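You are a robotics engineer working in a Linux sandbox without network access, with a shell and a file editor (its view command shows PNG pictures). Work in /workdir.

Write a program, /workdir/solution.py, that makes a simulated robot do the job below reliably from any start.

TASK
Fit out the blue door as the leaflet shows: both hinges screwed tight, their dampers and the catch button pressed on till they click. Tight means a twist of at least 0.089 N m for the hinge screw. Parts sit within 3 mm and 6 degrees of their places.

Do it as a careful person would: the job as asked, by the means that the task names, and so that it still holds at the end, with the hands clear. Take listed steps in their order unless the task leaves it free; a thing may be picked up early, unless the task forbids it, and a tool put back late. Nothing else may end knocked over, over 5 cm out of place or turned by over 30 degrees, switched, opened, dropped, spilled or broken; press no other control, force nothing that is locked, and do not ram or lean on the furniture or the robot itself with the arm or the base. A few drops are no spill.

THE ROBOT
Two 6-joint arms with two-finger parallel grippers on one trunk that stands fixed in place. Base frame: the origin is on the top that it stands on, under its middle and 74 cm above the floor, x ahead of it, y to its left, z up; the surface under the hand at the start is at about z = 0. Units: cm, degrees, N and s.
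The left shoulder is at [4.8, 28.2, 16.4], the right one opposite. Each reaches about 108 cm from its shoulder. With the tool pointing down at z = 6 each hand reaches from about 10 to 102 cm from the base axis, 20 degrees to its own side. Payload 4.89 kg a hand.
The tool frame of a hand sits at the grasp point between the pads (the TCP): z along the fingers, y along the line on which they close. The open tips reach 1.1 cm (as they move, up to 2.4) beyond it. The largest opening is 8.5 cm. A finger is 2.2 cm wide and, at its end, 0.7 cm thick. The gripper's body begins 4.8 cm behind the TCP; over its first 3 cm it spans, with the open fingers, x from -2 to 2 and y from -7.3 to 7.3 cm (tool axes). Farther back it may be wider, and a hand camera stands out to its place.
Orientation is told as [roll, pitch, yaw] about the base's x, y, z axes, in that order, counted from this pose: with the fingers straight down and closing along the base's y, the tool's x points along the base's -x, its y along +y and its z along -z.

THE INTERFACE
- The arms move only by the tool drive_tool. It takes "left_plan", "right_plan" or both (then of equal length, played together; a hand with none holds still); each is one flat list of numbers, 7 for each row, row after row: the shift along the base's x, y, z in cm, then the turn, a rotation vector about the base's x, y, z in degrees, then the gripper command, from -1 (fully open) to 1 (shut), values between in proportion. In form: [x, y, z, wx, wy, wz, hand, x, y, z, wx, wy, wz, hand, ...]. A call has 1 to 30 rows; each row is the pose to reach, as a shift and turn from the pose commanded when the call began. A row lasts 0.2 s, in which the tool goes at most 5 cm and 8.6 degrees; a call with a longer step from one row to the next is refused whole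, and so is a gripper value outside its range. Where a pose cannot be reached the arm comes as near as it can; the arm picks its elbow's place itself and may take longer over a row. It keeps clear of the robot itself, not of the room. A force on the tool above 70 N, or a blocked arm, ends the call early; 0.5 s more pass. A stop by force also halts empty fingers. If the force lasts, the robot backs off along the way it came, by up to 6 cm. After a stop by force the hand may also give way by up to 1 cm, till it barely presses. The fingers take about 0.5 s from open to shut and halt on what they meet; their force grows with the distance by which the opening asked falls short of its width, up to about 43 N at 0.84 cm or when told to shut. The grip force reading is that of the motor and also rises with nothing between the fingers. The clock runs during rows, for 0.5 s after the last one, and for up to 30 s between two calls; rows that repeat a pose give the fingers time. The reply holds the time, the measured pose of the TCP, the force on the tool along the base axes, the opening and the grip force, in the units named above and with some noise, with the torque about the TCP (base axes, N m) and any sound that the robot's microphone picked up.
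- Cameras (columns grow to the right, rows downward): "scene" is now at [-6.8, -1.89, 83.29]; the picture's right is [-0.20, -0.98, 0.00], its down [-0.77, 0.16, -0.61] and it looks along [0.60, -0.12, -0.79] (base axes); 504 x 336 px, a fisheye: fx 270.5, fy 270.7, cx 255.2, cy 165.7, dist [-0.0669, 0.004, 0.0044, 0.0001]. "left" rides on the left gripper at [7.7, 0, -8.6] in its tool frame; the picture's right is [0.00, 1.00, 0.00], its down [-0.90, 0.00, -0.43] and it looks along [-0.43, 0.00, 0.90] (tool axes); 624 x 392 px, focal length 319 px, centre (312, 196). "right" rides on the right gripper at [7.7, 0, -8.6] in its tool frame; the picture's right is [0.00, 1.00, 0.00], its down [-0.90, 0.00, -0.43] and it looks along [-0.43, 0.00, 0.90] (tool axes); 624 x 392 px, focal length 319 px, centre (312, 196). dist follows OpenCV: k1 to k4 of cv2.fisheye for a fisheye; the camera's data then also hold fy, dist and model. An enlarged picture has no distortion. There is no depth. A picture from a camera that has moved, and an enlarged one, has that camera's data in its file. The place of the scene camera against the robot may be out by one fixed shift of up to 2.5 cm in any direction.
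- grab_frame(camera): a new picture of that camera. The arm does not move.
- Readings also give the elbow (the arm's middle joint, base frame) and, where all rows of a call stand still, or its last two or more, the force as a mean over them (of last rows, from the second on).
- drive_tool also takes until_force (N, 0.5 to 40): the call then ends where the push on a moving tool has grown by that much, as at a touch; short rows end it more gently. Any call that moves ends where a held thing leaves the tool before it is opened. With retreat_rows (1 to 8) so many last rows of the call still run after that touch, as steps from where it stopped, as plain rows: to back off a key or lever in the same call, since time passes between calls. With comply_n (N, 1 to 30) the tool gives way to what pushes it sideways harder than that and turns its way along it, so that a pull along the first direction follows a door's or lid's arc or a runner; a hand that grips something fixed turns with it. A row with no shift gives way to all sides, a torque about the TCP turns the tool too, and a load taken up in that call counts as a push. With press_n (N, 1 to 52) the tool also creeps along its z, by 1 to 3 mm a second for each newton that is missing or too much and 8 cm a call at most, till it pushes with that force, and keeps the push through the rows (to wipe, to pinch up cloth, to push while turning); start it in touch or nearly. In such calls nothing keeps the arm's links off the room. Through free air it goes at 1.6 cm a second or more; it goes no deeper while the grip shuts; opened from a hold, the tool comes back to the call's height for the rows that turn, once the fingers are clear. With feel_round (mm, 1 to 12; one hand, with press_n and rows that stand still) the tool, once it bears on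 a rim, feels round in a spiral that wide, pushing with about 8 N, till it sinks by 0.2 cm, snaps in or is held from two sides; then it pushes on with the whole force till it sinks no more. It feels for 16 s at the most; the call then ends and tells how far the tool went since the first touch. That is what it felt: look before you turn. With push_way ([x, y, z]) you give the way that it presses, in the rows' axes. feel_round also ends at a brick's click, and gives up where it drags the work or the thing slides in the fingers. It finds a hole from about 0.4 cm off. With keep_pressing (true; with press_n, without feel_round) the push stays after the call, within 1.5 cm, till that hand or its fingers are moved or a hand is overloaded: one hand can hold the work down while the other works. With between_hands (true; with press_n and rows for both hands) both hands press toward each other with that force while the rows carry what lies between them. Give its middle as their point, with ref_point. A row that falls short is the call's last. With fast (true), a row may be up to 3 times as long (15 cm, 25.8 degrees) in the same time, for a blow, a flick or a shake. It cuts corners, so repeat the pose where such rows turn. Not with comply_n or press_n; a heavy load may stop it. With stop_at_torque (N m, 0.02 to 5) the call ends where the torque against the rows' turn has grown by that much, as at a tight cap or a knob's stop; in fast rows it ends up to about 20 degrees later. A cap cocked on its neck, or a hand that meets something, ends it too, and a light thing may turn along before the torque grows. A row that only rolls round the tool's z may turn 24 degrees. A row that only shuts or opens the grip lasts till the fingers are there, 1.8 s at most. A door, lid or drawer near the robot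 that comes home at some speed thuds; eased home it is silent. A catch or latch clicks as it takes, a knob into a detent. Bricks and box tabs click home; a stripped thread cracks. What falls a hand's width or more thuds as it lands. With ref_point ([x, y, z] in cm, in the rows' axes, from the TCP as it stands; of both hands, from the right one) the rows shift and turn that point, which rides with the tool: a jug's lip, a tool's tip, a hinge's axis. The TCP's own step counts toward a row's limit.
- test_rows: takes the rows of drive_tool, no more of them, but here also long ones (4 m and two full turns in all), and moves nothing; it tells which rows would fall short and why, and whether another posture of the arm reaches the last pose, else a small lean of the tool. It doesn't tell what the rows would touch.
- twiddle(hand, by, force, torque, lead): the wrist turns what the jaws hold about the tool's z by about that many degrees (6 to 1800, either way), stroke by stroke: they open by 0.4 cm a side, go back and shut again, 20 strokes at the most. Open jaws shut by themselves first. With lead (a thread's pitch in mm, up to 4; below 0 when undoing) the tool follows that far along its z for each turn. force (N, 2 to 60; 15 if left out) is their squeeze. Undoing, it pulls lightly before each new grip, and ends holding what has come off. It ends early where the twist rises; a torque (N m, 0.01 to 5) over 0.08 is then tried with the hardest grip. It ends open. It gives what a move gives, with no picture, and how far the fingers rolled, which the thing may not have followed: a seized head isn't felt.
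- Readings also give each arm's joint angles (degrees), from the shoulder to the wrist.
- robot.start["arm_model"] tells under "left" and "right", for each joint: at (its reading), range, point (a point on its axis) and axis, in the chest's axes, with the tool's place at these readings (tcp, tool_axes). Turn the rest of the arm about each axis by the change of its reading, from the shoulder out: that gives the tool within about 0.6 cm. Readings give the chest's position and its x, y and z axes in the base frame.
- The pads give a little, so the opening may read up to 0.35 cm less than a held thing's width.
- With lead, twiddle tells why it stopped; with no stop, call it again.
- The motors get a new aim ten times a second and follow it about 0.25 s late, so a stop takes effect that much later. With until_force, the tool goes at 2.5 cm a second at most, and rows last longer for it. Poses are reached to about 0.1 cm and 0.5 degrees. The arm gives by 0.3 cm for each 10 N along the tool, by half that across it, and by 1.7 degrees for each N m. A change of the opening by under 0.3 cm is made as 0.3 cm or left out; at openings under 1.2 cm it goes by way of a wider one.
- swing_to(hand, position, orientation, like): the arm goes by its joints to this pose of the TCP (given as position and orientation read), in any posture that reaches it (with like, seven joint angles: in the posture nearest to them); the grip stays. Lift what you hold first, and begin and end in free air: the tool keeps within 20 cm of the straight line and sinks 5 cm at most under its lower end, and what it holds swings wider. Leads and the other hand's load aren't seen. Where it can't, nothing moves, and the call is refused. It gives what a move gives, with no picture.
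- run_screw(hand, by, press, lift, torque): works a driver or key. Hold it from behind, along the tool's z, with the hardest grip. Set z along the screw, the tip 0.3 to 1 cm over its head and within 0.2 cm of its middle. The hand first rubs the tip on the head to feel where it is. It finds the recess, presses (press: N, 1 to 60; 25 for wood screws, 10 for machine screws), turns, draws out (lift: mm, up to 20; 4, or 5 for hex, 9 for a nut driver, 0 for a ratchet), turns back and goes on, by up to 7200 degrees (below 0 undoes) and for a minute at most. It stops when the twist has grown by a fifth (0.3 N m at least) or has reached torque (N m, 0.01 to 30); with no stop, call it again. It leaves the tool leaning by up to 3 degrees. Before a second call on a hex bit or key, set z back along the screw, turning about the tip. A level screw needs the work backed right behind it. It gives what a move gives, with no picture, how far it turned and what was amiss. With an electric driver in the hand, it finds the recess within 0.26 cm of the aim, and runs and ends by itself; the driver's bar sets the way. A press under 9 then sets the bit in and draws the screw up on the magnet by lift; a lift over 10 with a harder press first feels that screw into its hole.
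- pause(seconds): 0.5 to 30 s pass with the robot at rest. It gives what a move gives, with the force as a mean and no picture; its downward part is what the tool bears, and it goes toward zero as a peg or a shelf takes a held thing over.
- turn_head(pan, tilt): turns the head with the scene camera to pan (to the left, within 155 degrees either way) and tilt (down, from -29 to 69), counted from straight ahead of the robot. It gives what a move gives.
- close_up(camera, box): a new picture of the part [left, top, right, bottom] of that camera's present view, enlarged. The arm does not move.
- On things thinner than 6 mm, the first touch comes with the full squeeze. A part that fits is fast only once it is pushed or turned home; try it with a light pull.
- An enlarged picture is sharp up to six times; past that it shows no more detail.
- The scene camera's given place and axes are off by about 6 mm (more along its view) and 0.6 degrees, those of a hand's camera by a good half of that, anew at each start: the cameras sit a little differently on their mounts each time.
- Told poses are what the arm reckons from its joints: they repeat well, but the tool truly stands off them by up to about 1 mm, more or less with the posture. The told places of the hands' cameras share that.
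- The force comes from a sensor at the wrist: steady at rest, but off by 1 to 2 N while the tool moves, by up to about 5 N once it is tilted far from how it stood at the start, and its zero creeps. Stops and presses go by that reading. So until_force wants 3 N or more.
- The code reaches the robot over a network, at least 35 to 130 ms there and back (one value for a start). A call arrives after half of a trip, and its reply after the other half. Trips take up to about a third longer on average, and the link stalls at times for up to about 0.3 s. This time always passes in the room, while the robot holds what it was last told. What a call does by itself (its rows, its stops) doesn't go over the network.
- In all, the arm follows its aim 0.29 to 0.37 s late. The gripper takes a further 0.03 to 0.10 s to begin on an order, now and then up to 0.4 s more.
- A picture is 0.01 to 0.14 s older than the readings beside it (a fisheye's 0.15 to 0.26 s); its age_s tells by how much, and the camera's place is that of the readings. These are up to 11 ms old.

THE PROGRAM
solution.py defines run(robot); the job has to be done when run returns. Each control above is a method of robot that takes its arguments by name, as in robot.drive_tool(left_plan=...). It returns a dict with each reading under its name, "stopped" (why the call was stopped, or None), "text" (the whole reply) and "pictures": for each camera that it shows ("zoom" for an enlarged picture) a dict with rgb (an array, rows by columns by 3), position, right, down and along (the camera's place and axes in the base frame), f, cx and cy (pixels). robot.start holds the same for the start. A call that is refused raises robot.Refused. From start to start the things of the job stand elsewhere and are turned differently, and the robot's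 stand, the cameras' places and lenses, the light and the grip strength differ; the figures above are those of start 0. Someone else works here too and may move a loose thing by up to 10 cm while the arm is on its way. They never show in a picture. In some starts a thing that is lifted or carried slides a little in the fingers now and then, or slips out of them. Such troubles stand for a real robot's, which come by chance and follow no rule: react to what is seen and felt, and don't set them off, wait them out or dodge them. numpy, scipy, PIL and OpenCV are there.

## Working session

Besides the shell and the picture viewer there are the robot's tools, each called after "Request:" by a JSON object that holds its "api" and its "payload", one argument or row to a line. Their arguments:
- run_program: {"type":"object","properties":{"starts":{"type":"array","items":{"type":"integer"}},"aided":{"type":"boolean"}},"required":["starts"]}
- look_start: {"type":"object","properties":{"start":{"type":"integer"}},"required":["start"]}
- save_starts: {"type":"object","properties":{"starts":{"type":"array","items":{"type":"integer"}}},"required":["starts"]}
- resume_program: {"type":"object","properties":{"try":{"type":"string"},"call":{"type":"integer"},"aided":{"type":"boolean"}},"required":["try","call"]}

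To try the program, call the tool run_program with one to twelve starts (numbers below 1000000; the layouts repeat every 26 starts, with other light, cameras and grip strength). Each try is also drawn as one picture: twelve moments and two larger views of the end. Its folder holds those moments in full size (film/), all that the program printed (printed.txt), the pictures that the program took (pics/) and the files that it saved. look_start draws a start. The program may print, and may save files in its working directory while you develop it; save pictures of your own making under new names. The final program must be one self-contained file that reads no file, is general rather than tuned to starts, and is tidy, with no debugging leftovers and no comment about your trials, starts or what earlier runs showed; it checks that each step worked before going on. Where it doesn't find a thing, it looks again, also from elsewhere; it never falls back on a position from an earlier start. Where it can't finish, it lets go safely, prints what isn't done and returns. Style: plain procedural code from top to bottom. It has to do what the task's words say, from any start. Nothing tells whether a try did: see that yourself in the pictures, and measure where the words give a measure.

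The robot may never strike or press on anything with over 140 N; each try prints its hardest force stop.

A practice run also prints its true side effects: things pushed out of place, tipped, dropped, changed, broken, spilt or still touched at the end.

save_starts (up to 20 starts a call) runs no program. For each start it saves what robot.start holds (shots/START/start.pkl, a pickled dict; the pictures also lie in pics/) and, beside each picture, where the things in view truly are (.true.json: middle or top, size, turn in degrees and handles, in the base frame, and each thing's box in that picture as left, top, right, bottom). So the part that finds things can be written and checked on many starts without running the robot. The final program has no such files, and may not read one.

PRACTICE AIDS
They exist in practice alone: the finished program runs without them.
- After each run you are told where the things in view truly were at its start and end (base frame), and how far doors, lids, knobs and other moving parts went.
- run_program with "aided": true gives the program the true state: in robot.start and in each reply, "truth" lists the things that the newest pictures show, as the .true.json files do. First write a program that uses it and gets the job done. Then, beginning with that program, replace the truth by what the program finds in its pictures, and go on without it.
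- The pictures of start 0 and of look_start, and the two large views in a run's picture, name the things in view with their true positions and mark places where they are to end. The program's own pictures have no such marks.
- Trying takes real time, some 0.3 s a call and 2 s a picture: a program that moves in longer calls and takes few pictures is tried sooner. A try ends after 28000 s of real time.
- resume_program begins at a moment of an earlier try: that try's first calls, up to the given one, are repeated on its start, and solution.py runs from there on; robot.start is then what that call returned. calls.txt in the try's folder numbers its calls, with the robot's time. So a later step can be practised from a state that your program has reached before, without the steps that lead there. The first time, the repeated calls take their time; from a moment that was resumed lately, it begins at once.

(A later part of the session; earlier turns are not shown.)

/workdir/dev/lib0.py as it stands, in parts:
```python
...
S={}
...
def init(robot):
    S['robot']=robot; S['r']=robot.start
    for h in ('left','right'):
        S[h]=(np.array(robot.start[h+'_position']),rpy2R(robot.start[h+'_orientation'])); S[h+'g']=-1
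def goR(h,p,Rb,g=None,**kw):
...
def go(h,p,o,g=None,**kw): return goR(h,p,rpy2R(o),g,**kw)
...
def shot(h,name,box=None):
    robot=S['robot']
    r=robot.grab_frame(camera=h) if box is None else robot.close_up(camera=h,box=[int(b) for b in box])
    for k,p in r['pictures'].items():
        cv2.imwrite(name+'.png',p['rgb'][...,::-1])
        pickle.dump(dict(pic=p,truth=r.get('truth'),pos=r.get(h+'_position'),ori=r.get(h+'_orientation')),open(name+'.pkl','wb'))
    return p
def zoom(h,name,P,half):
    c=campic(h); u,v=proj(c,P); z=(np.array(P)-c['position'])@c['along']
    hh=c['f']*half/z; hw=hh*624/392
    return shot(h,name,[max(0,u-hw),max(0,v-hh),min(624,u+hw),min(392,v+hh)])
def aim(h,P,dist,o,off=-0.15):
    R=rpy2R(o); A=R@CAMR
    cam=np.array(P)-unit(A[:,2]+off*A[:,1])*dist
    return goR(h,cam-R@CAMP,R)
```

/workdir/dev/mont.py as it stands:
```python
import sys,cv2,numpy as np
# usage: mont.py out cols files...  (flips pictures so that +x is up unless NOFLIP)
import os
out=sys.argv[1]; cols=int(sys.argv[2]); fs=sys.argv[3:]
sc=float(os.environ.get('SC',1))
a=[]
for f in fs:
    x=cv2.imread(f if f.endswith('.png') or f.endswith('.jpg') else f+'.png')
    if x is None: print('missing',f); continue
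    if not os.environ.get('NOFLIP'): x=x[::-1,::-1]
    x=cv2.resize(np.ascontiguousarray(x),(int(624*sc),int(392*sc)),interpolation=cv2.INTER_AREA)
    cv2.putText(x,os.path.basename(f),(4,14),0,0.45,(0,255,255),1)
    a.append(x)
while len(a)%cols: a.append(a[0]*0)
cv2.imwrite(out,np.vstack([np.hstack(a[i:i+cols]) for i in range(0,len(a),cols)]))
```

View /tmp/a.png

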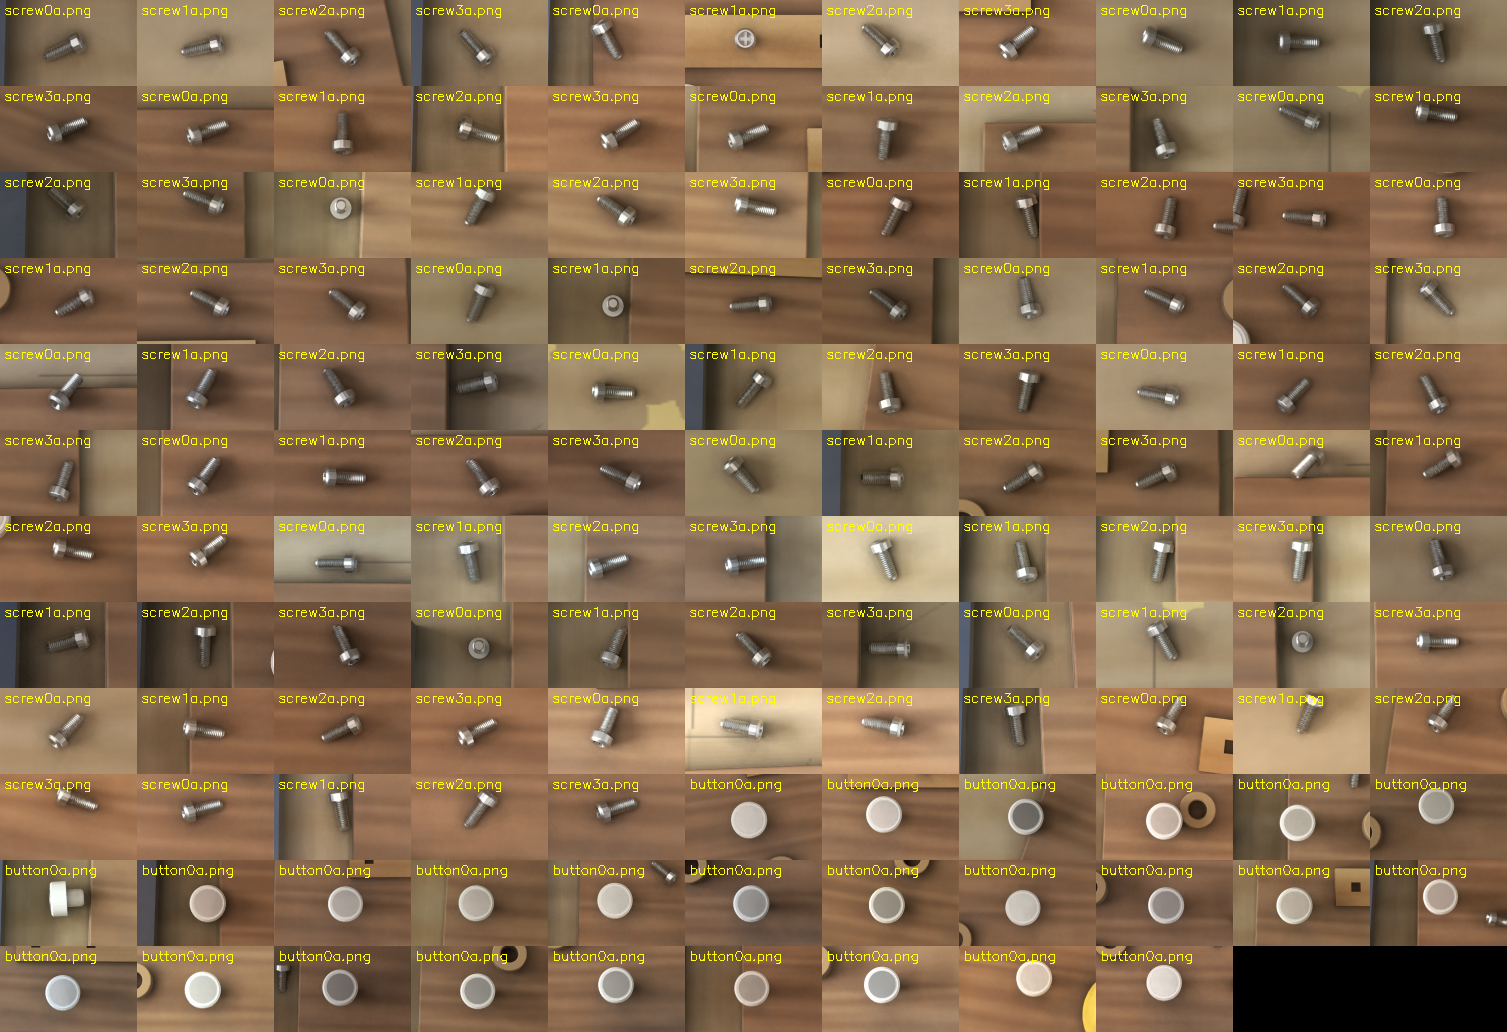

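View /tmp/b.png

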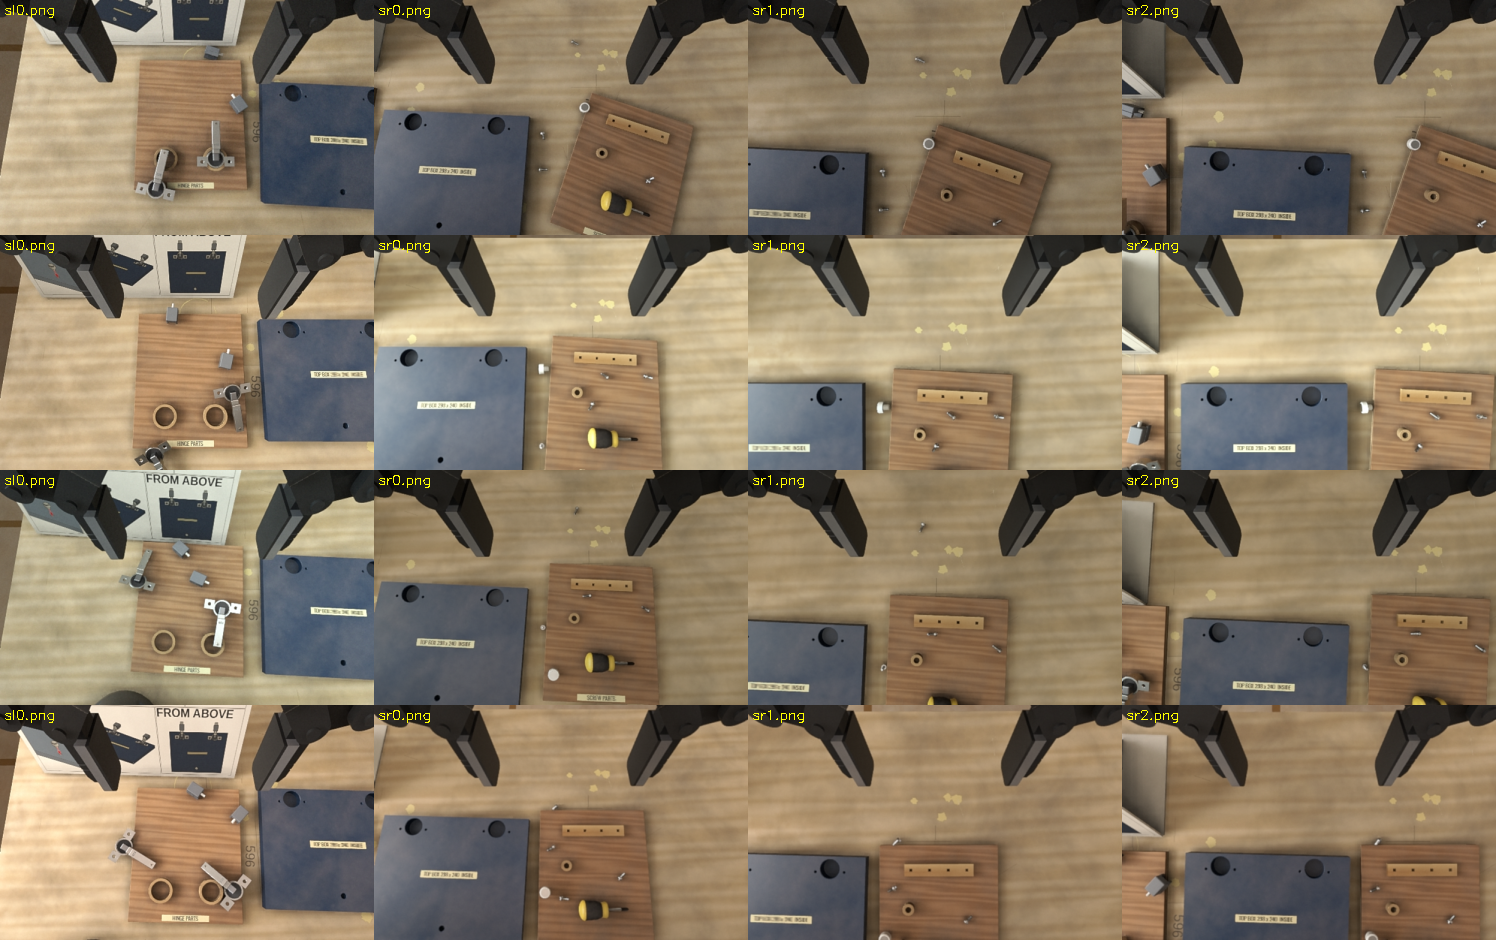

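```bash
cd /workdir
cat > dev/e3.py <<'EOF'
def settle(h,n=2):
    S['r']=S['robot'].drive_tool(**{h+'_plan':[0,0,0,0,0,0,S[h+'g']]*n})
def grip(h,g):
    S[h+'g']=g; r=S['robot'].drive_tool(**{h+'_plan':[0,0,0,0,0,0,g]*4}); S['r']=r
    return r
def run(robot):
    init(robot)
    door=[t for t in robot.start['truth'] if 'door' in t['name']][0]['centre']
    for h in ('left','right'):
        goR(h,S[h][0]*[1,1,0]+[0,0,36],S[h][1])
    go('left',[38,28,33],[0,0,0])
    go('right',[52,-30,14],[0,0,0])
    for g in (-1,-0.5,0,0.5,0.8,1):
        r=grip('right',g); print(g,r['right_width'],r['right_finger_force'])
        shot('right',f'own{g}')
        if g in(-1,1):
            shot('right',f'ownz{g}',[150,180,474,384] if g<0 else [230,200,394,303])
    go('right',[40,-10,16],[0,0,0],g=-1)
    # left camera looks at the right hand from the side
    T=np.array([40,-10,16.])
    go('left',[38,24,26],[0,-30,-90])
    aim('left',T+[0,0,3],30,[0,-60,-90],off=-0.25); settle('left')
    print(S['r']['text'])
    for yaw in (0,90,45):
        go('right',T,[0,0,yaw]); 
        for g in (-1,0,0.7,1):
            r=grip('right',g)
            if g in (-1,1): shot('left',f'side{yaw}_{g}')
            if yaw!=45: zoom('left',f'sidez{yaw}_{g}',T+[0,0,1.5],5)
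            print(yaw,g,r['right_width'],r['right_position'],r['right_orientation'])
EOF
cat dev/lib0.py dev/e3.py > solution.py
```

```text
(no output)
```

Request:
{"api": "run_program", "payload": {
  "starts": [0],
  "aided": true
}}

```text
start 0: the program ran to its end; ended at 56 s after 51 calls; force stops 0; side effects: none; picture: runs/008_start0/film.png
truly, at the start (base frame, cm): top-box door middle [36.0, 0.0, 0.9], turned -90.0 degrees; concealed hinge middle [38.5, 40.8, 1.7], turned -39.0 degrees; concealed hinge middle [31.6, 23.2, 1.9], turned -20.0 degrees; hinge screw middle [43.1, -17.2, 0.4], turned 114.0 degrees; hinge screw middle [53.5, -16.6, 0.4], turned 103.0 degrees; hinge screw middle [48.1, -40.2, 1.2], turned -12.0 degrees; soft-close damper middle [50.0, 33.4, 1.4], turned 24.0 degrees; soft-close damper middle [43.4, 26.8, 1.9], turned 38.0 degrees; hinge leaflet middle [63.6, 40.4, 13.3], turned -89.0 degrees; screw parts board middle [36.4, -33.7, 1.0], turned -79.0 degrees; hinge parts board middle [36.0, 29.5, 1.1], turned -90.0 degrees; stubby screwdriver middle [30.8, -36.3, 2.6], turned -79.0 degrees
truly, at the end (base frame, cm): top-box door middle [36.0, 0.0, 0.9], turned -90.0 degrees; concealed hinge middle [38.5, 40.8, 1.7], turned -39.0 degrees; concealed hinge middle [31.6, 23.2, 1.9], turned -20.0 degrees; hinge screw middle [38.1, -17.0, 0.4], turned 42.0 degrees; hinge screw middle [43.1, -17.2, 0.4], turned 114.0 degrees; hinge screw middle [53.5, -16.6, 0.4], turned 103.0 degrees; hinge screw middle [48.1, -40.2, 1.2], turned -12.0 degrees; soft-close damper middle [50.0, 33.4, 1.4], turned 24.0 degrees; soft-close damper middle [43.4, 26.8, 1.9], turned 38.0 degrees; catch button middle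 [40.3, -26.1, 1.9], turned 87.0 degrees; screw parts board middle [36.4, -33.7, 1.0], turned -79.0 degrees; stubby screwdriver middle [30.8, -36.3, 2.6], turned -79.0 degrees; hinge parts board middle [36.0, 29.5, 1.1], turned -90.0 degrees
-1 8.52 0.1
-0.5 6.39 0.1
0 4.2 0.0
0.5 2.12 0.0
0.8 0.83 0.0
1 0.0 34.7
clock: 25.9
left_position: [39.99, 7.15, 30.99]
left_orientation: [-0.4, -60.0, -89.7]
left_contact_force: [-1.8, 2.9, -2.1]
left_mean force: [-1.62, 2.94, -1.89]
left_torque: [-0.48, -0.09, 0.22]
left_width: 8.52
left_finger_force: 0.0
left_joint angles: [0.8, -16.8, 0.0, 128.0, 112.3, 30.0, -88.5]
left_elbow: [-6.32, 41.52, 57.11]
right_position: [40.02, -9.99, 16.0]
right_orientation: [-0.1, 0.0, -0.1]
right_contact_force: [0.1, -0.2, 0.1]
right_mean force: [0.19, -0.29, 0.08]
right_torque: [0.02, -0.01, 0.0]
right_width: 8.52
right_finger_force: 0.0
right_joint angles: [26.6, 0.4, 0.0, 118.1, 118.5, 90.1, 26.7]
right_elbow: [5.89, -41.2, 58.89]
left joints allow a turn about the tool's z of: [80.0, -260.0]
chest position: [0.0, -0.0, 16.39]
chest axes: [[1.0, 0.0, 0.0], [0.0, 1.0, 0.0], [0.0, 0.0, 1.0]]
head pan, tilt: [-11.6, 52.1]
0 -1 8.52 [40.02, -10.0, 16.0] [-0.1, 0.0, -0.1]
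0 0 4.23 [40.02, -10.0, 15.99] [-0.1, 0.0, -0.1]
0 0.7 1.33 [40.02, -10.0, 15.99] [-0.1, 0.0, -0.1]
0 1 0.0 [40.02, -10.0, 15.98] [-0.1, 0.0, -0.1]
90 -1 8.48 [40.01, -10.0, 16.01] [0.0, 0.0, 90.1]
90 0 4.28 [40.0, -10.02, 16.0] [0.0, 0.0, 90.1]
90 0.7 1.28 [40.0, -10.02, 15.99] [0.0, 0.0, 90.1]
90 1 0.0 [40.0, -10.02, 15.99] [0.0, 0.0, 90.1]
45 -1 8.52 [39.99, -10.02, 15.96] [0.0, 0.0, 45.0]
45 0 4.28 [39.99, -10.02, 15.95] [0.0, 0.0, 45.0]
45 0.7 1.28 [39.99, -10.02, 15.95] [0.0, 0.0, 45.0]
45 1 0.0 [39.98, -10.03, 15.94] [0.0, 0.0, 45.0]
```

```bash
cd /workdir/runs/008_start0; SC=0.8 python3 ../../dev/mont.py /tmp/a.png 3 side0_-1 side90_-1 side45_1 sidez0_-1 sidez0_1 sidez90_-1 sidez90_0 sidez90_0.7 sidez90_1; NOFLIP=1 SC=0.8 python3 ../../dev/mont.py /tmp/b.png 3 own-1 own0 own0.8 own1 ownz-1 ownz1
```

```text
(no output)
```

View /tmp/a.png

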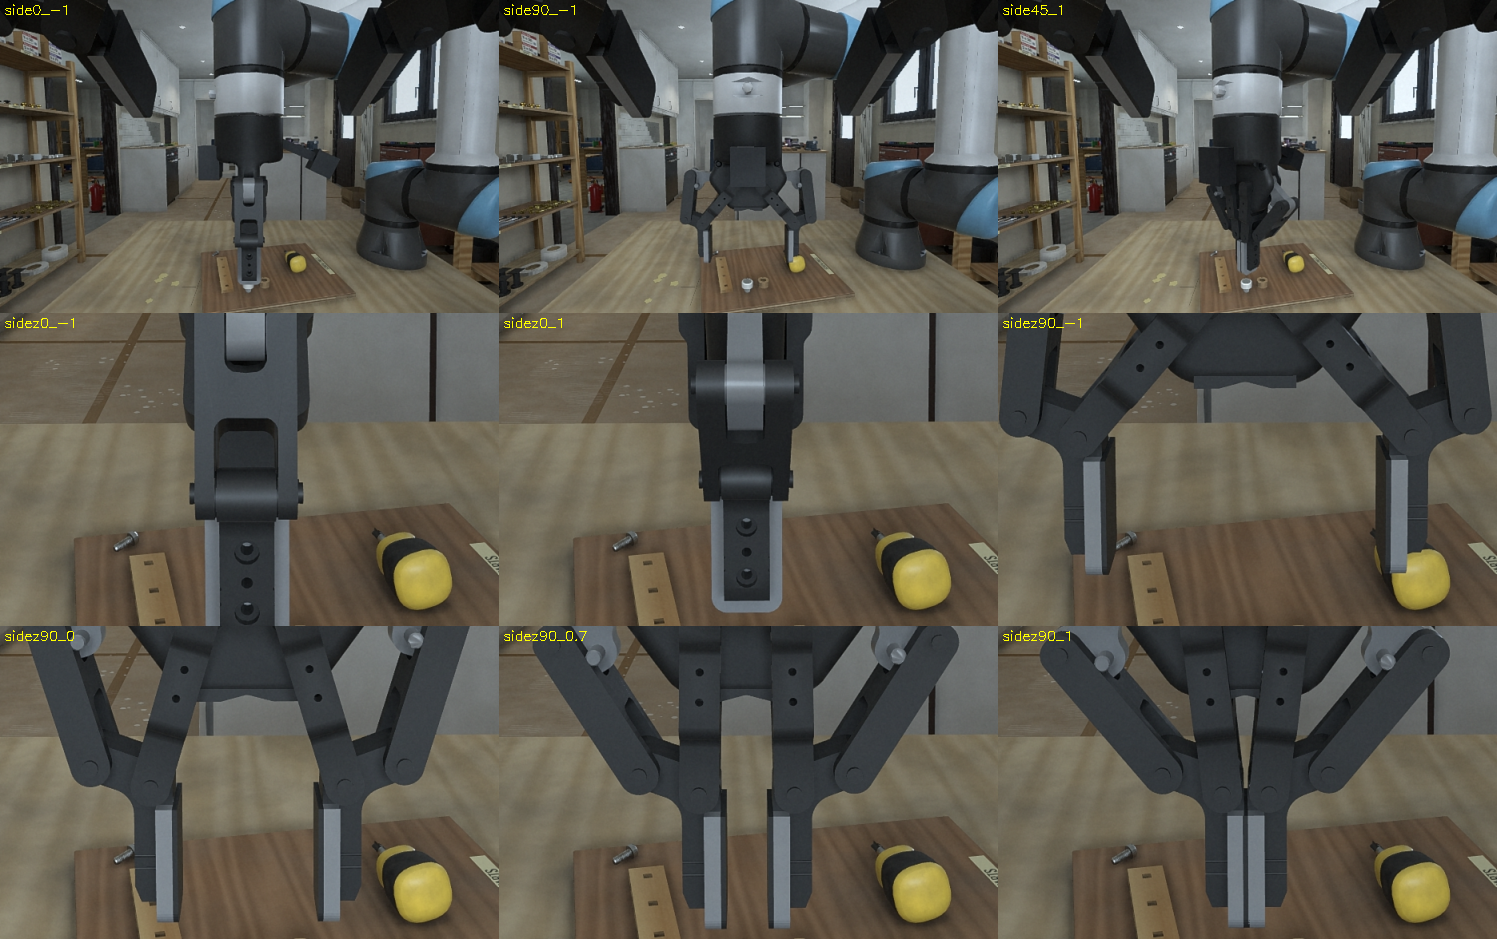

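View /tmp/b.png

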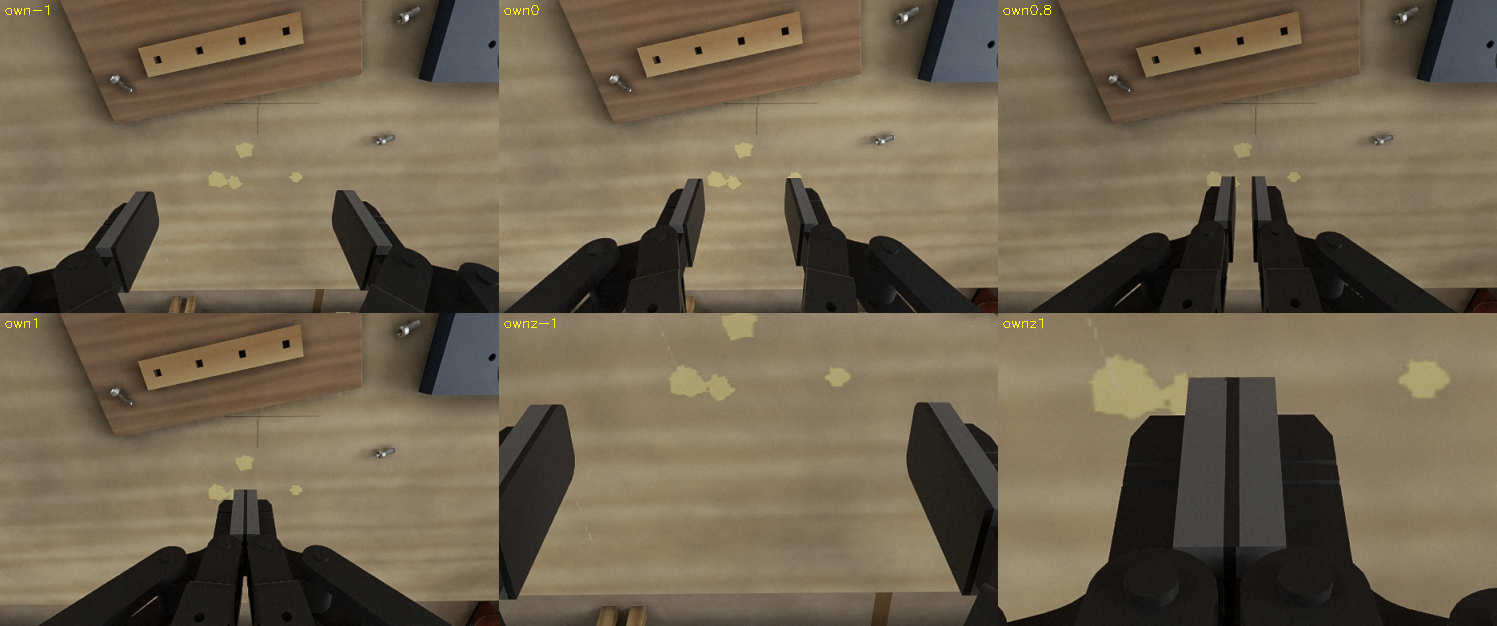

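```bash
cd /workdir; cat > dev/e4.py <<'EOF'
def settle(h,n=2):
    S['r']=S['robot'].drive_tool(**{h+'_plan':[0,0,0,0,0,0,S[h+'g']]*n})
def grip(h,g):
    S[h+'g']=g; r=S['robot'].drive_tool(**{h+'_plan':[0,0,0,0,0,0,g]*4}); S['r']=r
    return r
def shot(h,name,box=None):
    robot=S['robot']
    r=robot.grab_frame(camera=h) if box is None else robot.close_up(camera=h,box=[int(b) for b in box])
    for k,p in r['pictures'].items():
        pickle.dump(dict(pic=p,hand=h,r=S['r']|{'pictures':None}),open(name+'.pkl','wb'))
    return p
def run(robot):
    init(robot)
    door=[t for t in robot.start['truth'] if 'door' in t['name']][0]
    a=np.radians(door['yaw']+90); D=np.array(door['centre']); ex=np.array([np.cos(a),np.sin(a),0]); ey=np.array([-np.sin(a),np.cos(a),0])
    for h in ('left','right'):
        goR(h,S[h][0]*[1,1,0]+[0,0,36],S[h][1])
    go('left',[36,32,33],[0,0,0])
    go('right',[44,-34,33],[0,0,0])
    for h,sg in (('right',-1),('left',1)):
        cup=D+9.6*ex-8.5*ey+[0,0,0.9]
        k=0
        for o,dist in [([0,0,0],17),([0,0,60],17),([0,0,120],17),([0,0,-60],17),([0,0,-120],17),([0,25,0],18),([0,-15,0],18),([25,15,0],18),([-25,15,0],18),([0,25,90],18),([0,25,-90],18),([0,12,0],32),([0,12,70],32),([0,12,-70],32)]:
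            aim(h,cup,dist,o,off=-0.1); settle(h); zoom(h,f'{h}_cup{k}',cup,2.4)
            if k>=11: shot(h,f'{h}_full{k}')
            k+=1
        P=D+[20,0,0]-8*ey*0+[0,-12,0]; P[2]=7
        go(h,P,[0,0,0])
        for g in (-1,0,0.8):
            grip(h,g); 
            if g<0:
                shot(h,f'{h}_fing{g}a',[110,225,270,365]); shot(h,f'{h}_fing{g}b',[354,225,514,365])
            else: shot(h,f'{h}_fing{g}',[200,205,424,346])
        for g in (1,0.7,0):
            grip(h,g)
            go(h,P*[1,1,0]+[0,0,3.0],[0,0,0]); settle(h)
            log=[]
            for i in range(12):
                r=robot.drive_tool(**{h+'_plan':[0,0,-0.1,0,0,0,g]*3})
                log.append((r[h+'_position'][2],r[h+'_mean force'][2]))
                if r[h+'_mean force'][2]>9: break
            print(h,g,r[h+'_width'],log)
            S[h]=(S[h][0]-[0,0,0.1*(i+1)],S[h][1])
            go(h,P,[0,0,0])
        go(h,[40,34*sg,33],[0,0,0],g=-1)
EOF
cat dev/lib0.py dev/e4.py > solution.py
```

```text
(no output)
```

Request:
{"api": "run_program", "payload": {
  "starts": [0,3,10],
  "aided": true
}}

```text
start 0: the program ran to its end; ended at 280 s after 203 calls; force stops 0; side effects: none; picture: runs/009_start0/film.png
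truly, at the start (base frame, cm): top-box door middle [36.0, 0.0, 0.9], turned -90.0 degrees; concealed hinge middle [38.5, 40.8, 1.7], turned -39.0 degrees; concealed hinge middle [31.6, 23.2, 1.9], turned -20.0 degrees; hinge screw middle [43.1, -17.2, 0.4], turned 114.0 degrees; hinge screw middle [53.5, -16.6, 0.4], turned 103.0 degrees; hinge screw middle [48.1, -40.2, 1.2], turned -12.0 degrees; soft-close damper middle [50.0, 33.4, 1.4], turned 24.0 degrees; soft-close damper middle [43.4, 26.8, 1.9], turned 38.0 degrees; hinge leaflet middle [63.6, 40.4, 13.3], turned -89.0 degrees; screw parts board middle [36.4, -33.7, 1.0], turned -79.0 degrees; hinge parts board middle [36.0, 29.5, 1.1], turned -90.0 degrees; stubby screwdriver middle [30.8, -36.3, 2.6], turned -79.0 degrees
truly, at the end (base frame, cm): top-box door middle [36.0, 0.0, 0.9], turned -90.0 degrees; concealed hinge middle [38.5, 40.8, 1.7], turned -39.0 degrees; concealed hinge middle [31.6, 23.2, 1.9], turned -20.0 degrees; hinge screw middle [38.1, -17.0, 0.4], turned 42.0 degrees; hinge screw middle [43.1, -17.2, 0.4], turned 114.0 degrees; hinge screw middle [53.5, -16.6, 0.4], turned 103.0 degrees; hinge screw middle [48.1, -40.2, 1.2], turned -12.0 degrees; soft-close damper middle [50.0, 33.4, 1.4], turned 24.0 degrees; soft-close damper middle [43.4, 26.8, 1.9], turned 38.0 degrees; catch button middle [40.3, -26.1, 1.9], turned 87.0 degrees; stubby screwdriver middle [30.8, -36.3, 2.6], turned -79.0 degrees; screw parts board middle [36.4, -33.7, 1.0], turned -79.0 degrees; hinge parts board middle [36.0, 29.5, 1.1], turned -90.0 degrees; hinge leaflet middle [63.6, 40.4, 13.3], turned -89.0 degrees
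right 1 0.0 [(2.89, 0.45), (2.8, 0.38), (2.7, 0.26), (2.6, 0.32), (2.48, 0.4), (2.4, 0.64), (2.39, 2.94), (2.39, 5.37), (2.39, 7.95), (2.39, 10.29)]
right 0.7 1.28 [(2.95, 0.3), (2.82, 0.54), (2.74, 0.36), (2.62, 0.31), (2.5, 0.3), (2.45, 1.22), (2.44, 3.35), (2.44, 5.85), (2.44, 8.33), (2.44, 10.8)]
right 0 4.32 [(2.94, 0.32), (2.82, 0.5), (2.74, 0.68), (2.62, 0.71), (2.53, 0.46), (2.42, 0.63), (2.28, 0.55), (2.21, 0.56), (2.2, 2.9), (2.2, 5.58), (2.2, 8.07), (2.2, 10.49)]
left 1 0.0 [(2.93, -0.12), (2.83, -0.32), (2.73, -0.25), (2.62, 0.59), (2.53, 0.36), (2.42, 0.19), (2.36, 1.03), (2.36, 2.49), (2.36, 4.57), (2.36, 6.71), (2.36, 8.81), (2.36, 10.9)]
left 0.7 1.28 [(2.95, 0.16), (2.86, -0.31), (2.76, -0.13), (2.65, 0.11), (2.56, -0.19), (2.43, 0.08), (2.39, 1.59), (2.39, 4.62), (2.39, 6.64), (2.39, 8.91), (2.39, 10.94)]
left 0 4.32 [(2.91, -0.32), (2.82, -0.05), (2.69, -0.14), (2.59, -0.29), (2.47, -0.04), (2.39, -0.12), (2.29, -0.19), (2.19, -0.48), (2.2, -0.67), (2.19, 1.81), (2.19, 4.15), (2.19, 6.23)]

start 3: the program ran to its end; ended at 274 s after 200 calls; force stops 0; side effects: none; picture: runs/009_start3/film.png
truly, at the start (base frame, cm): top-box door middle [31.0, 0.0, 0.9], turned -90.0 degrees; concealed hinge middle [38.2, 43.4, 1.2], turned 46.0 degrees; concealed hinge middle [25.5, 21.9, 2.2], turned 74.0 degrees; soft-close damper middle [34.6, 30.3, 1.9], turned -142.0 degrees; soft-close damper middle [36.0, 17.4, 1.4], turned 90.0 degrees; hinge leaflet middle [56.1, 38.5, 13.3], turned -91.0 degrees; screw parts board middle [31.0, -29.5, 1.0], turned -90.0 degrees; hinge parts board middle [31.0, 29.5, 1.1], turned -90.0 degrees; stubby screwdriver middle [25.0, -31.0, 2.6], turned -90.0 degrees
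truly, at the end (base frame, cm): top-box door middle [31.0, 0.0, 0.9], turned -90.0 degrees; concealed hinge middle [38.2, 43.4, 1.2], turned 46.0 degrees; concealed hinge middle [25.5, 21.9, 2.2], turned 74.0 degrees; hinge screw middle [25.6, -22.0, 1.2], turned 54.0 degrees; hinge screw middle [27.5, -17.5, 0.3], turned -161.0 degrees; hinge screw middle [33.8, -33.7, 1.2], turned -112.0 degrees; hinge screw middle [43.5, -37.0, 1.2], turned -17.0 degrees; soft-close damper middle [34.6, 30.3, 1.9], turned -142.0 degrees; soft-close damper middle [36.0, 17.4, 1.4], turned 90.0 degrees; catch button middle [32.3, -22.1, 1.9], turned -78.0 degrees; hinge leaflet middle [56.1, 38.5, 13.3], turned -91.0 degrees; screw parts board middle [31.0, -29.5, 1.0], turned -90.0 degrees; hinge parts board middle [31.0, 29.5, 1.1], turned -90.0 degrees; stubby screwdriver middle [25.0, -31.0, 2.6], turned -90.0 degrees
right 1 0.0 [(2.89, 0.33), (2.78, 0.46), (2.68, 0.46), (2.61, 0.65), (2.48, 0.83), (2.42, 1.23), (2.41, 3.09), (2.41, 5.72), (2.41, 8.39), (2.41, 10.82)]
right 0.7 1.29 [(2.93, 0.27), (2.82, 0.1), (2.74, 0.41), (2.61, 0.61), (2.51, 0.46), (2.44, 1.24), (2.43, 3.11), (2.43, 5.68), (2.43, 8.28), (2.43, 10.83)]
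right 0 4.33 [(2.94, 0.56), (2.85, 0.7), (2.75, 0.64), (2.64, 0.56), (2.53, 0.72), (2.42, 0.61), (2.33, 0.74), (2.22, 0.75), (2.22, 3.23), (2.22, 5.9), (2.22, 8.44), (2.21, 10.85)]
STOP None [ 40.6        -13.51272243   8.67407947] [40.59, -13.03, 8.7] clock: 187.4
left_position: [40.59, -13.03, 8.7]
left_orientation: [-0.1, 25.0, -81.4]
left_contact_force: [0.6, -0.2, -0.8]
left_torque: [0.08, 0.1, 0.04]
left_width: 8.51
left_finger_force: 0.2
left_joint angles: [50.6, 40.4, 0.0, 71.2, 89.7, 102.4, -28.4]
left_elbow: [22.9, 20.31, 48.82]
left han
left 1 0.0 [(2.85, 0.27), (2.76, 0.16), (2.67, 0.25), (2.58, 0.23), (2.46, 0.19), (2.38, 0.75), (2.38, 2.79), (2.38, 5.14), (2.37, 7.28), (2.37, 9.4)]
left 0.7 1.33 [(2.89, 0.43), (2.79, 0.41), (2.7, 0.04), (2.58, -0.05), (2.47, 0.11), (2.41, 1.37), (2.41, 3.07), (2.41, 5.21), (2.4, 7.26), (2.4, 9.48)]
left 0 4.37 [(2.88, 0.16), (2.8, 0.33), (2.68, 0.3), (2.56, 0.35), (2.46, 0.18), (2.37, 0.34), (2.25, 0.24), (2.19, 1.24), (2.19, 2.89), (2.18, 4.83), (2.18, 7.11), (2.17, 9.28)]

start 10: the program ran to its end; ended at 243 s after 189 calls; force stops 0; side effects: none; picture: runs/009_start10/film.png
truly, at the start (base frame, cm): top-box door middle [34.6, -5.9, 0.9], turned -87.0 degrees; concealed hinge middle [32.2, 38.6, 1.2], turned 15.0 degrees; concealed hinge middle [30.4, 17.1, 2.0], turned 28.0 degrees; hinge screw middle [54.6, -19.9, 0.3], turned 66.0 degrees; soft-close damper middle [38.9, 26.8, 1.9], turned -143.0 degrees; soft-close damper middle [40.0, 18.1, 1.9], turned 48.0 degrees; hinge leaflet middle [61.4, 32.8, 13.3], turned -88.0 degrees; screw parts board middle [36.0, -34.5, 1.0], turned -90.0 degrees; stubby screwdriver middle [30.0, -36.0, 2.6], turned -90.0 degrees; hinge parts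 board middle [36.0, 24.5, 1.1], turned -90.0 degrees
truly, at the end (base frame, cm): top-box door middle [34.6, -5.9, 0.9], turned -87.0 degrees; concealed hinge middle [32.2, 38.6, 1.2], turned 15.0 degrees; concealed hinge middle [30.4, 17.1, 2.0], turned 28.0 degrees; hinge screw middle [38.1, -25.5, 1.2], turned 119.0 degrees; hinge screw middle [34.1, -28.7, 1.2], turned 103.0 degrees; hinge screw middle [54.9, -18.6, 0.3], turned -147.0 degrees; hinge screw middle [42.1, -47.6, 0.4], turned -135.0 degrees; soft-close damper middle [38.9, 26.8, 1.9], turned -143.0 degrees; soft-close damper middle [40.0, 18.1, 1.9], turned 48.0 degrees; catch button middle [32.2, -25.7, 1.9], turned 88.0 degrees; hinge leaflet middle [61.4, 32.8, 13.3], turned -88.0 degrees; stubby screwdriver middle [30.0, -36.0, 2.6], turned -90.0 degrees; screw parts board middle [36.0, -34.5, 1.0], turned -90.0 degrees; hinge parts board middle [36.0, 24.5, 1.1], turned -90.0 degrees
right 1 0.0 [(2.93, 0.42), (2.83, 0.49), (2.73, 0.7), (2.63, 0.81), (2.53, 0.84), (2.42, 0.75), (2.4, 2.9), (2.39, 5.97), (2.39, 8.69), (2.39, 11.08)]
right 0.7 1.28 [(2.96, 0.47), (2.84, 0.45), (2.72, 0.53), (2.65, 1.32), (2.65, 3.22), (2.64, 5.63), (2.62, 7.87), (2.61, 10.81)]
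right 0 4.36 [(3.04, 2.95), (3.01, 5.06), (2.93, 7.26), (2.92, 8.65), (2.89, 9.6)]
STOP None [ 44.63169916 -18.8986483    8.67407947] [44.58, -18.42, 8.69] clock: 164.9
left_position: [44.58, -18.42, 8.69]
left_orientation: [0.0, 24.9, -81.7]
left_contact_force: [0.3, 0.6, -0.4]
left_torque: [-0.1, 0.05, 0.02]
left_width: 8.52
left_finger_force: 0.0
left_joint angles: [50.9, 50.1, 0.0, 53.6, 82.0, 102.5, -28.4]
left_elbow: [26.01, 16.19, 43.61]
left ha
left 1 0.0 [(2.88, 0.82), (2.79, 0.7), (2.68, 0.64), (2.59, 0.67), (2.46, 0.65), (2.38, 0.62), (2.37, 2.61), (2.37, 5.31), (2.37, 6.75), (2.37, 7.43), (2.37, 9.47)]
left 0.7 1.28 [(2.89, 0.56), (2.76, 0.79), (2.68, 0.97), (2.68, 2.98), (2.67, 5.32), (2.67, 7.2), (2.67, 9.04)]
left 0 4.32 [(2.98, 1.84), (2.9, 2.53), (2.68, 0.54), (2.6, 0.44), (2.49, 0.51), (2.39, 0.62), (2.29, 0.75), (2.2, 0.83), (2.2, 3.05), (2.2, 5.18), (2.19, 7.22), (2.19, 9.19)]
```

```bash
cd /workdir; cat > dev/calib1.py <<'EOF'
import numpy as np, cv2, pickle, sys
from scipy.optimize import least_squares
from scipy.spatial.transform import Rotation as Rot
from scipy import ndimage as ndi
def pr(p,cal,P):
    A=np.stack([p['right'],p['down'],p['along']],1); C=p['position']+A@cal[:3]; A=A@Rot.from_rotvec(np.radians(cal[3:6])).as_matrix()
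    d=(P-C)@A; f=p['f']*(1+cal[6]/100 if len(cal)>6 else 1)
    return d[...,:2]/d[...,2:]*f+[p['cx'],p['cy']], d[...,2]/f
def holes(p,pred):
    g=cv2.GaussianBlur(p['rgb'].astype(np.float32).mean(2),(0,0),1.0)
    out=[]
    for u in pred:
        x0,y0=int(u[0])-55,int(u[1])-55; x0=max(x0,0); y0=max(y0,0)
        w=g[y0:y0+110,x0:x0+110]
        k=cv2.morphologyEx(w,cv2.MORPH_BLACKHAT,cv2.getStructuringElement(cv2.MORPH_ELLIPSE,(45,45)))
        m=k>0.6*k.max(); lab,n=ndi.label(m); i=lab.ravel()[k.argmax()]
        cy,cx=ndi.center_of_mass(lab==i); out.append([cx+x0,cy+y0])
    return np.array(out)
for s,D,yaw in ((0,[36,0],-90),(3,[31,0],-90),(10,[34.6,-5.9],-87)):
  a=np.radians(yaw+90); ex=np.array([np.cos(a),np.sin(a),0]); ey=np.array([-np.sin(a),np.cos(a),0])
  P0=np.array([np.array(D+[1.73])+9.2*ex+y*ey for y in (-11.1,-5.9)])
  for h in ('right','left'):
    ps=[pickle.load(open(f'runs/009_start{s}/{h}_cup{k}.pkl','rb'))['pic'] for k in range(14)]
    obs=[holes(p,pr(p,np.zeros(6),P0)[0]) for p in ps]
    def res(x,use):
        o=[]
        for k in use:
            u,sc=pr(ps[k],x[6:],x[:6].reshape(2,3)); o.append((u-obs[k])*sc[:,None]*10)
        return np.array(o).ravel()
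    for use,n in ((range(14),6),(range(14),7)):
        r=least_squares(res,np.r_[P0.ravel(),np.zeros(n)],args=(use,),loss='soft_l1',f_scale=0.2)
        print(s,h,np.round(r.x,3),'rms mm',np.round(np.sqrt(np.mean(r.fun**2)),3), 'spacing',np.linalg.norm(r.x[:3]-r.x[3:6]).round(3))
    print(np.round(np.abs(r.fun).reshape(-1,4).max(1),2))
EOF
python3 -c "
import numpy as np; np.set_printoptions(suppress=True,linewidth=200); exec(open('dev/calib1.py').read())"
```

```text
0 right [ 45.421  -9.263   1.967  45.153  -7.803   1.851   0.179  -1.166  12.378   0.184   0.079 -11.122] rms mm 2.526 spacing 1.489
0 right [  45.386   -8.53     1.963   45.399   -8.441    1.963   -0.008    0.012   -0.011    5.598   -0.257    6.175 4784.574] rms mm 0.263 spacing 0.09
[0.41 0.39 0.19 0.16 0.37 0.15 0.4  0.43 0.49 0.27 0.08 0.82 0.64 0.24]
0 left [45.322 -9.205  1.663 45.627 -7.718  1.714  0.055 -1.314 12.312 -0.942 -1.985 12.032] rms mm 2.845 spacing 1.519
0 left [    45.588     -8.488      1.808     45.606     -8.477      1.81       2.306     55.712   -545.799      5.1       -3.411     62.873 673687.529] rms mm 0.371 spacing 0.021
[0.26 0.35 0.21 0.21 0.13 0.82 0.24 0.08 0.24 0.57 0.24 1.03 0.77 0.79]
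3 right [40.373 -9.57   1.831 40.618 -7.012  1.852 -0.066 -1.149  8.623 -0.149 -0.356  5.4  ] rms mm 2.02 spacing 2.57
3 right [  40.641   -8.396    1.908   40.644   -8.279    1.902    0.063   -0.219    1.362    5.5     -0.224   -0.199 3733.366] rms mm 0.4 spacing 0.117
[0.39 0.68 0.3  0.32 0.57 0.15 0.23 0.64 0.74 0.48 0.45 0.44 0.67 1.14]
3 left [ 40.109 -10.969   1.702  40.11   -6.025   1.727  -0.244  -0.004  -0.069   0.216   0.093  -0.082] rms mm 1.249 spacing 4.944
3 left [ 40.227 -10.786   1.701  40.046  -6.231   1.698  -0.194   0.021  -0.237   0.714   0.239  -2.431   9.706] rms mm 1.175 spacing 4.558
[0.18 0.27 0.55 0.4  6.55 0.2  0.37 0.2  0.43 1.57 1.37 1.   0.55 0.53]
10 right [ 44.623 -15.594   1.851  44.532 -12.056   1.898   0.396  -0.704   5.523  -0.477  -0.656   1.845] rms mm 2.012 spacing 3.54
10 right [ 4.48270000e+01 -1.38610000e+01  1.92700000e+00  4.48270000e+01 -1.38610000e+01  1.92700000e+00  3.40000000e-02 -4.27200000e+01  4.24693000e+02  5.67400000e+00 -1.06600000e+00  2.13380000e+01
  1.38029542e+09] rms mm 0.311 spacing 0.0
[0.42 0.4  0.57 0.5  0.22 0.12 0.23 0.22 0.62 0.12 0.37 0.57 0.78 0.12]
10 left [ 44.393 -16.287   1.729  44.086 -11.299   1.745   0.35   -0.102   0.11    0.28    0.297  -0.613] rms mm 1.187 spacing 4.997
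10 left [ 44.459 -16.126   1.728  44.069 -11.474   1.734   0.343  -0.091   0.007   0.685   0.358  -1.901   7.766] rms mm 1.122 spacing 4.669
[0.26 0.35 0.32 0.17 0.09 0.2  0.34 0.2  0.3  7.91 2.12 0.57 0.24 0.53]
```

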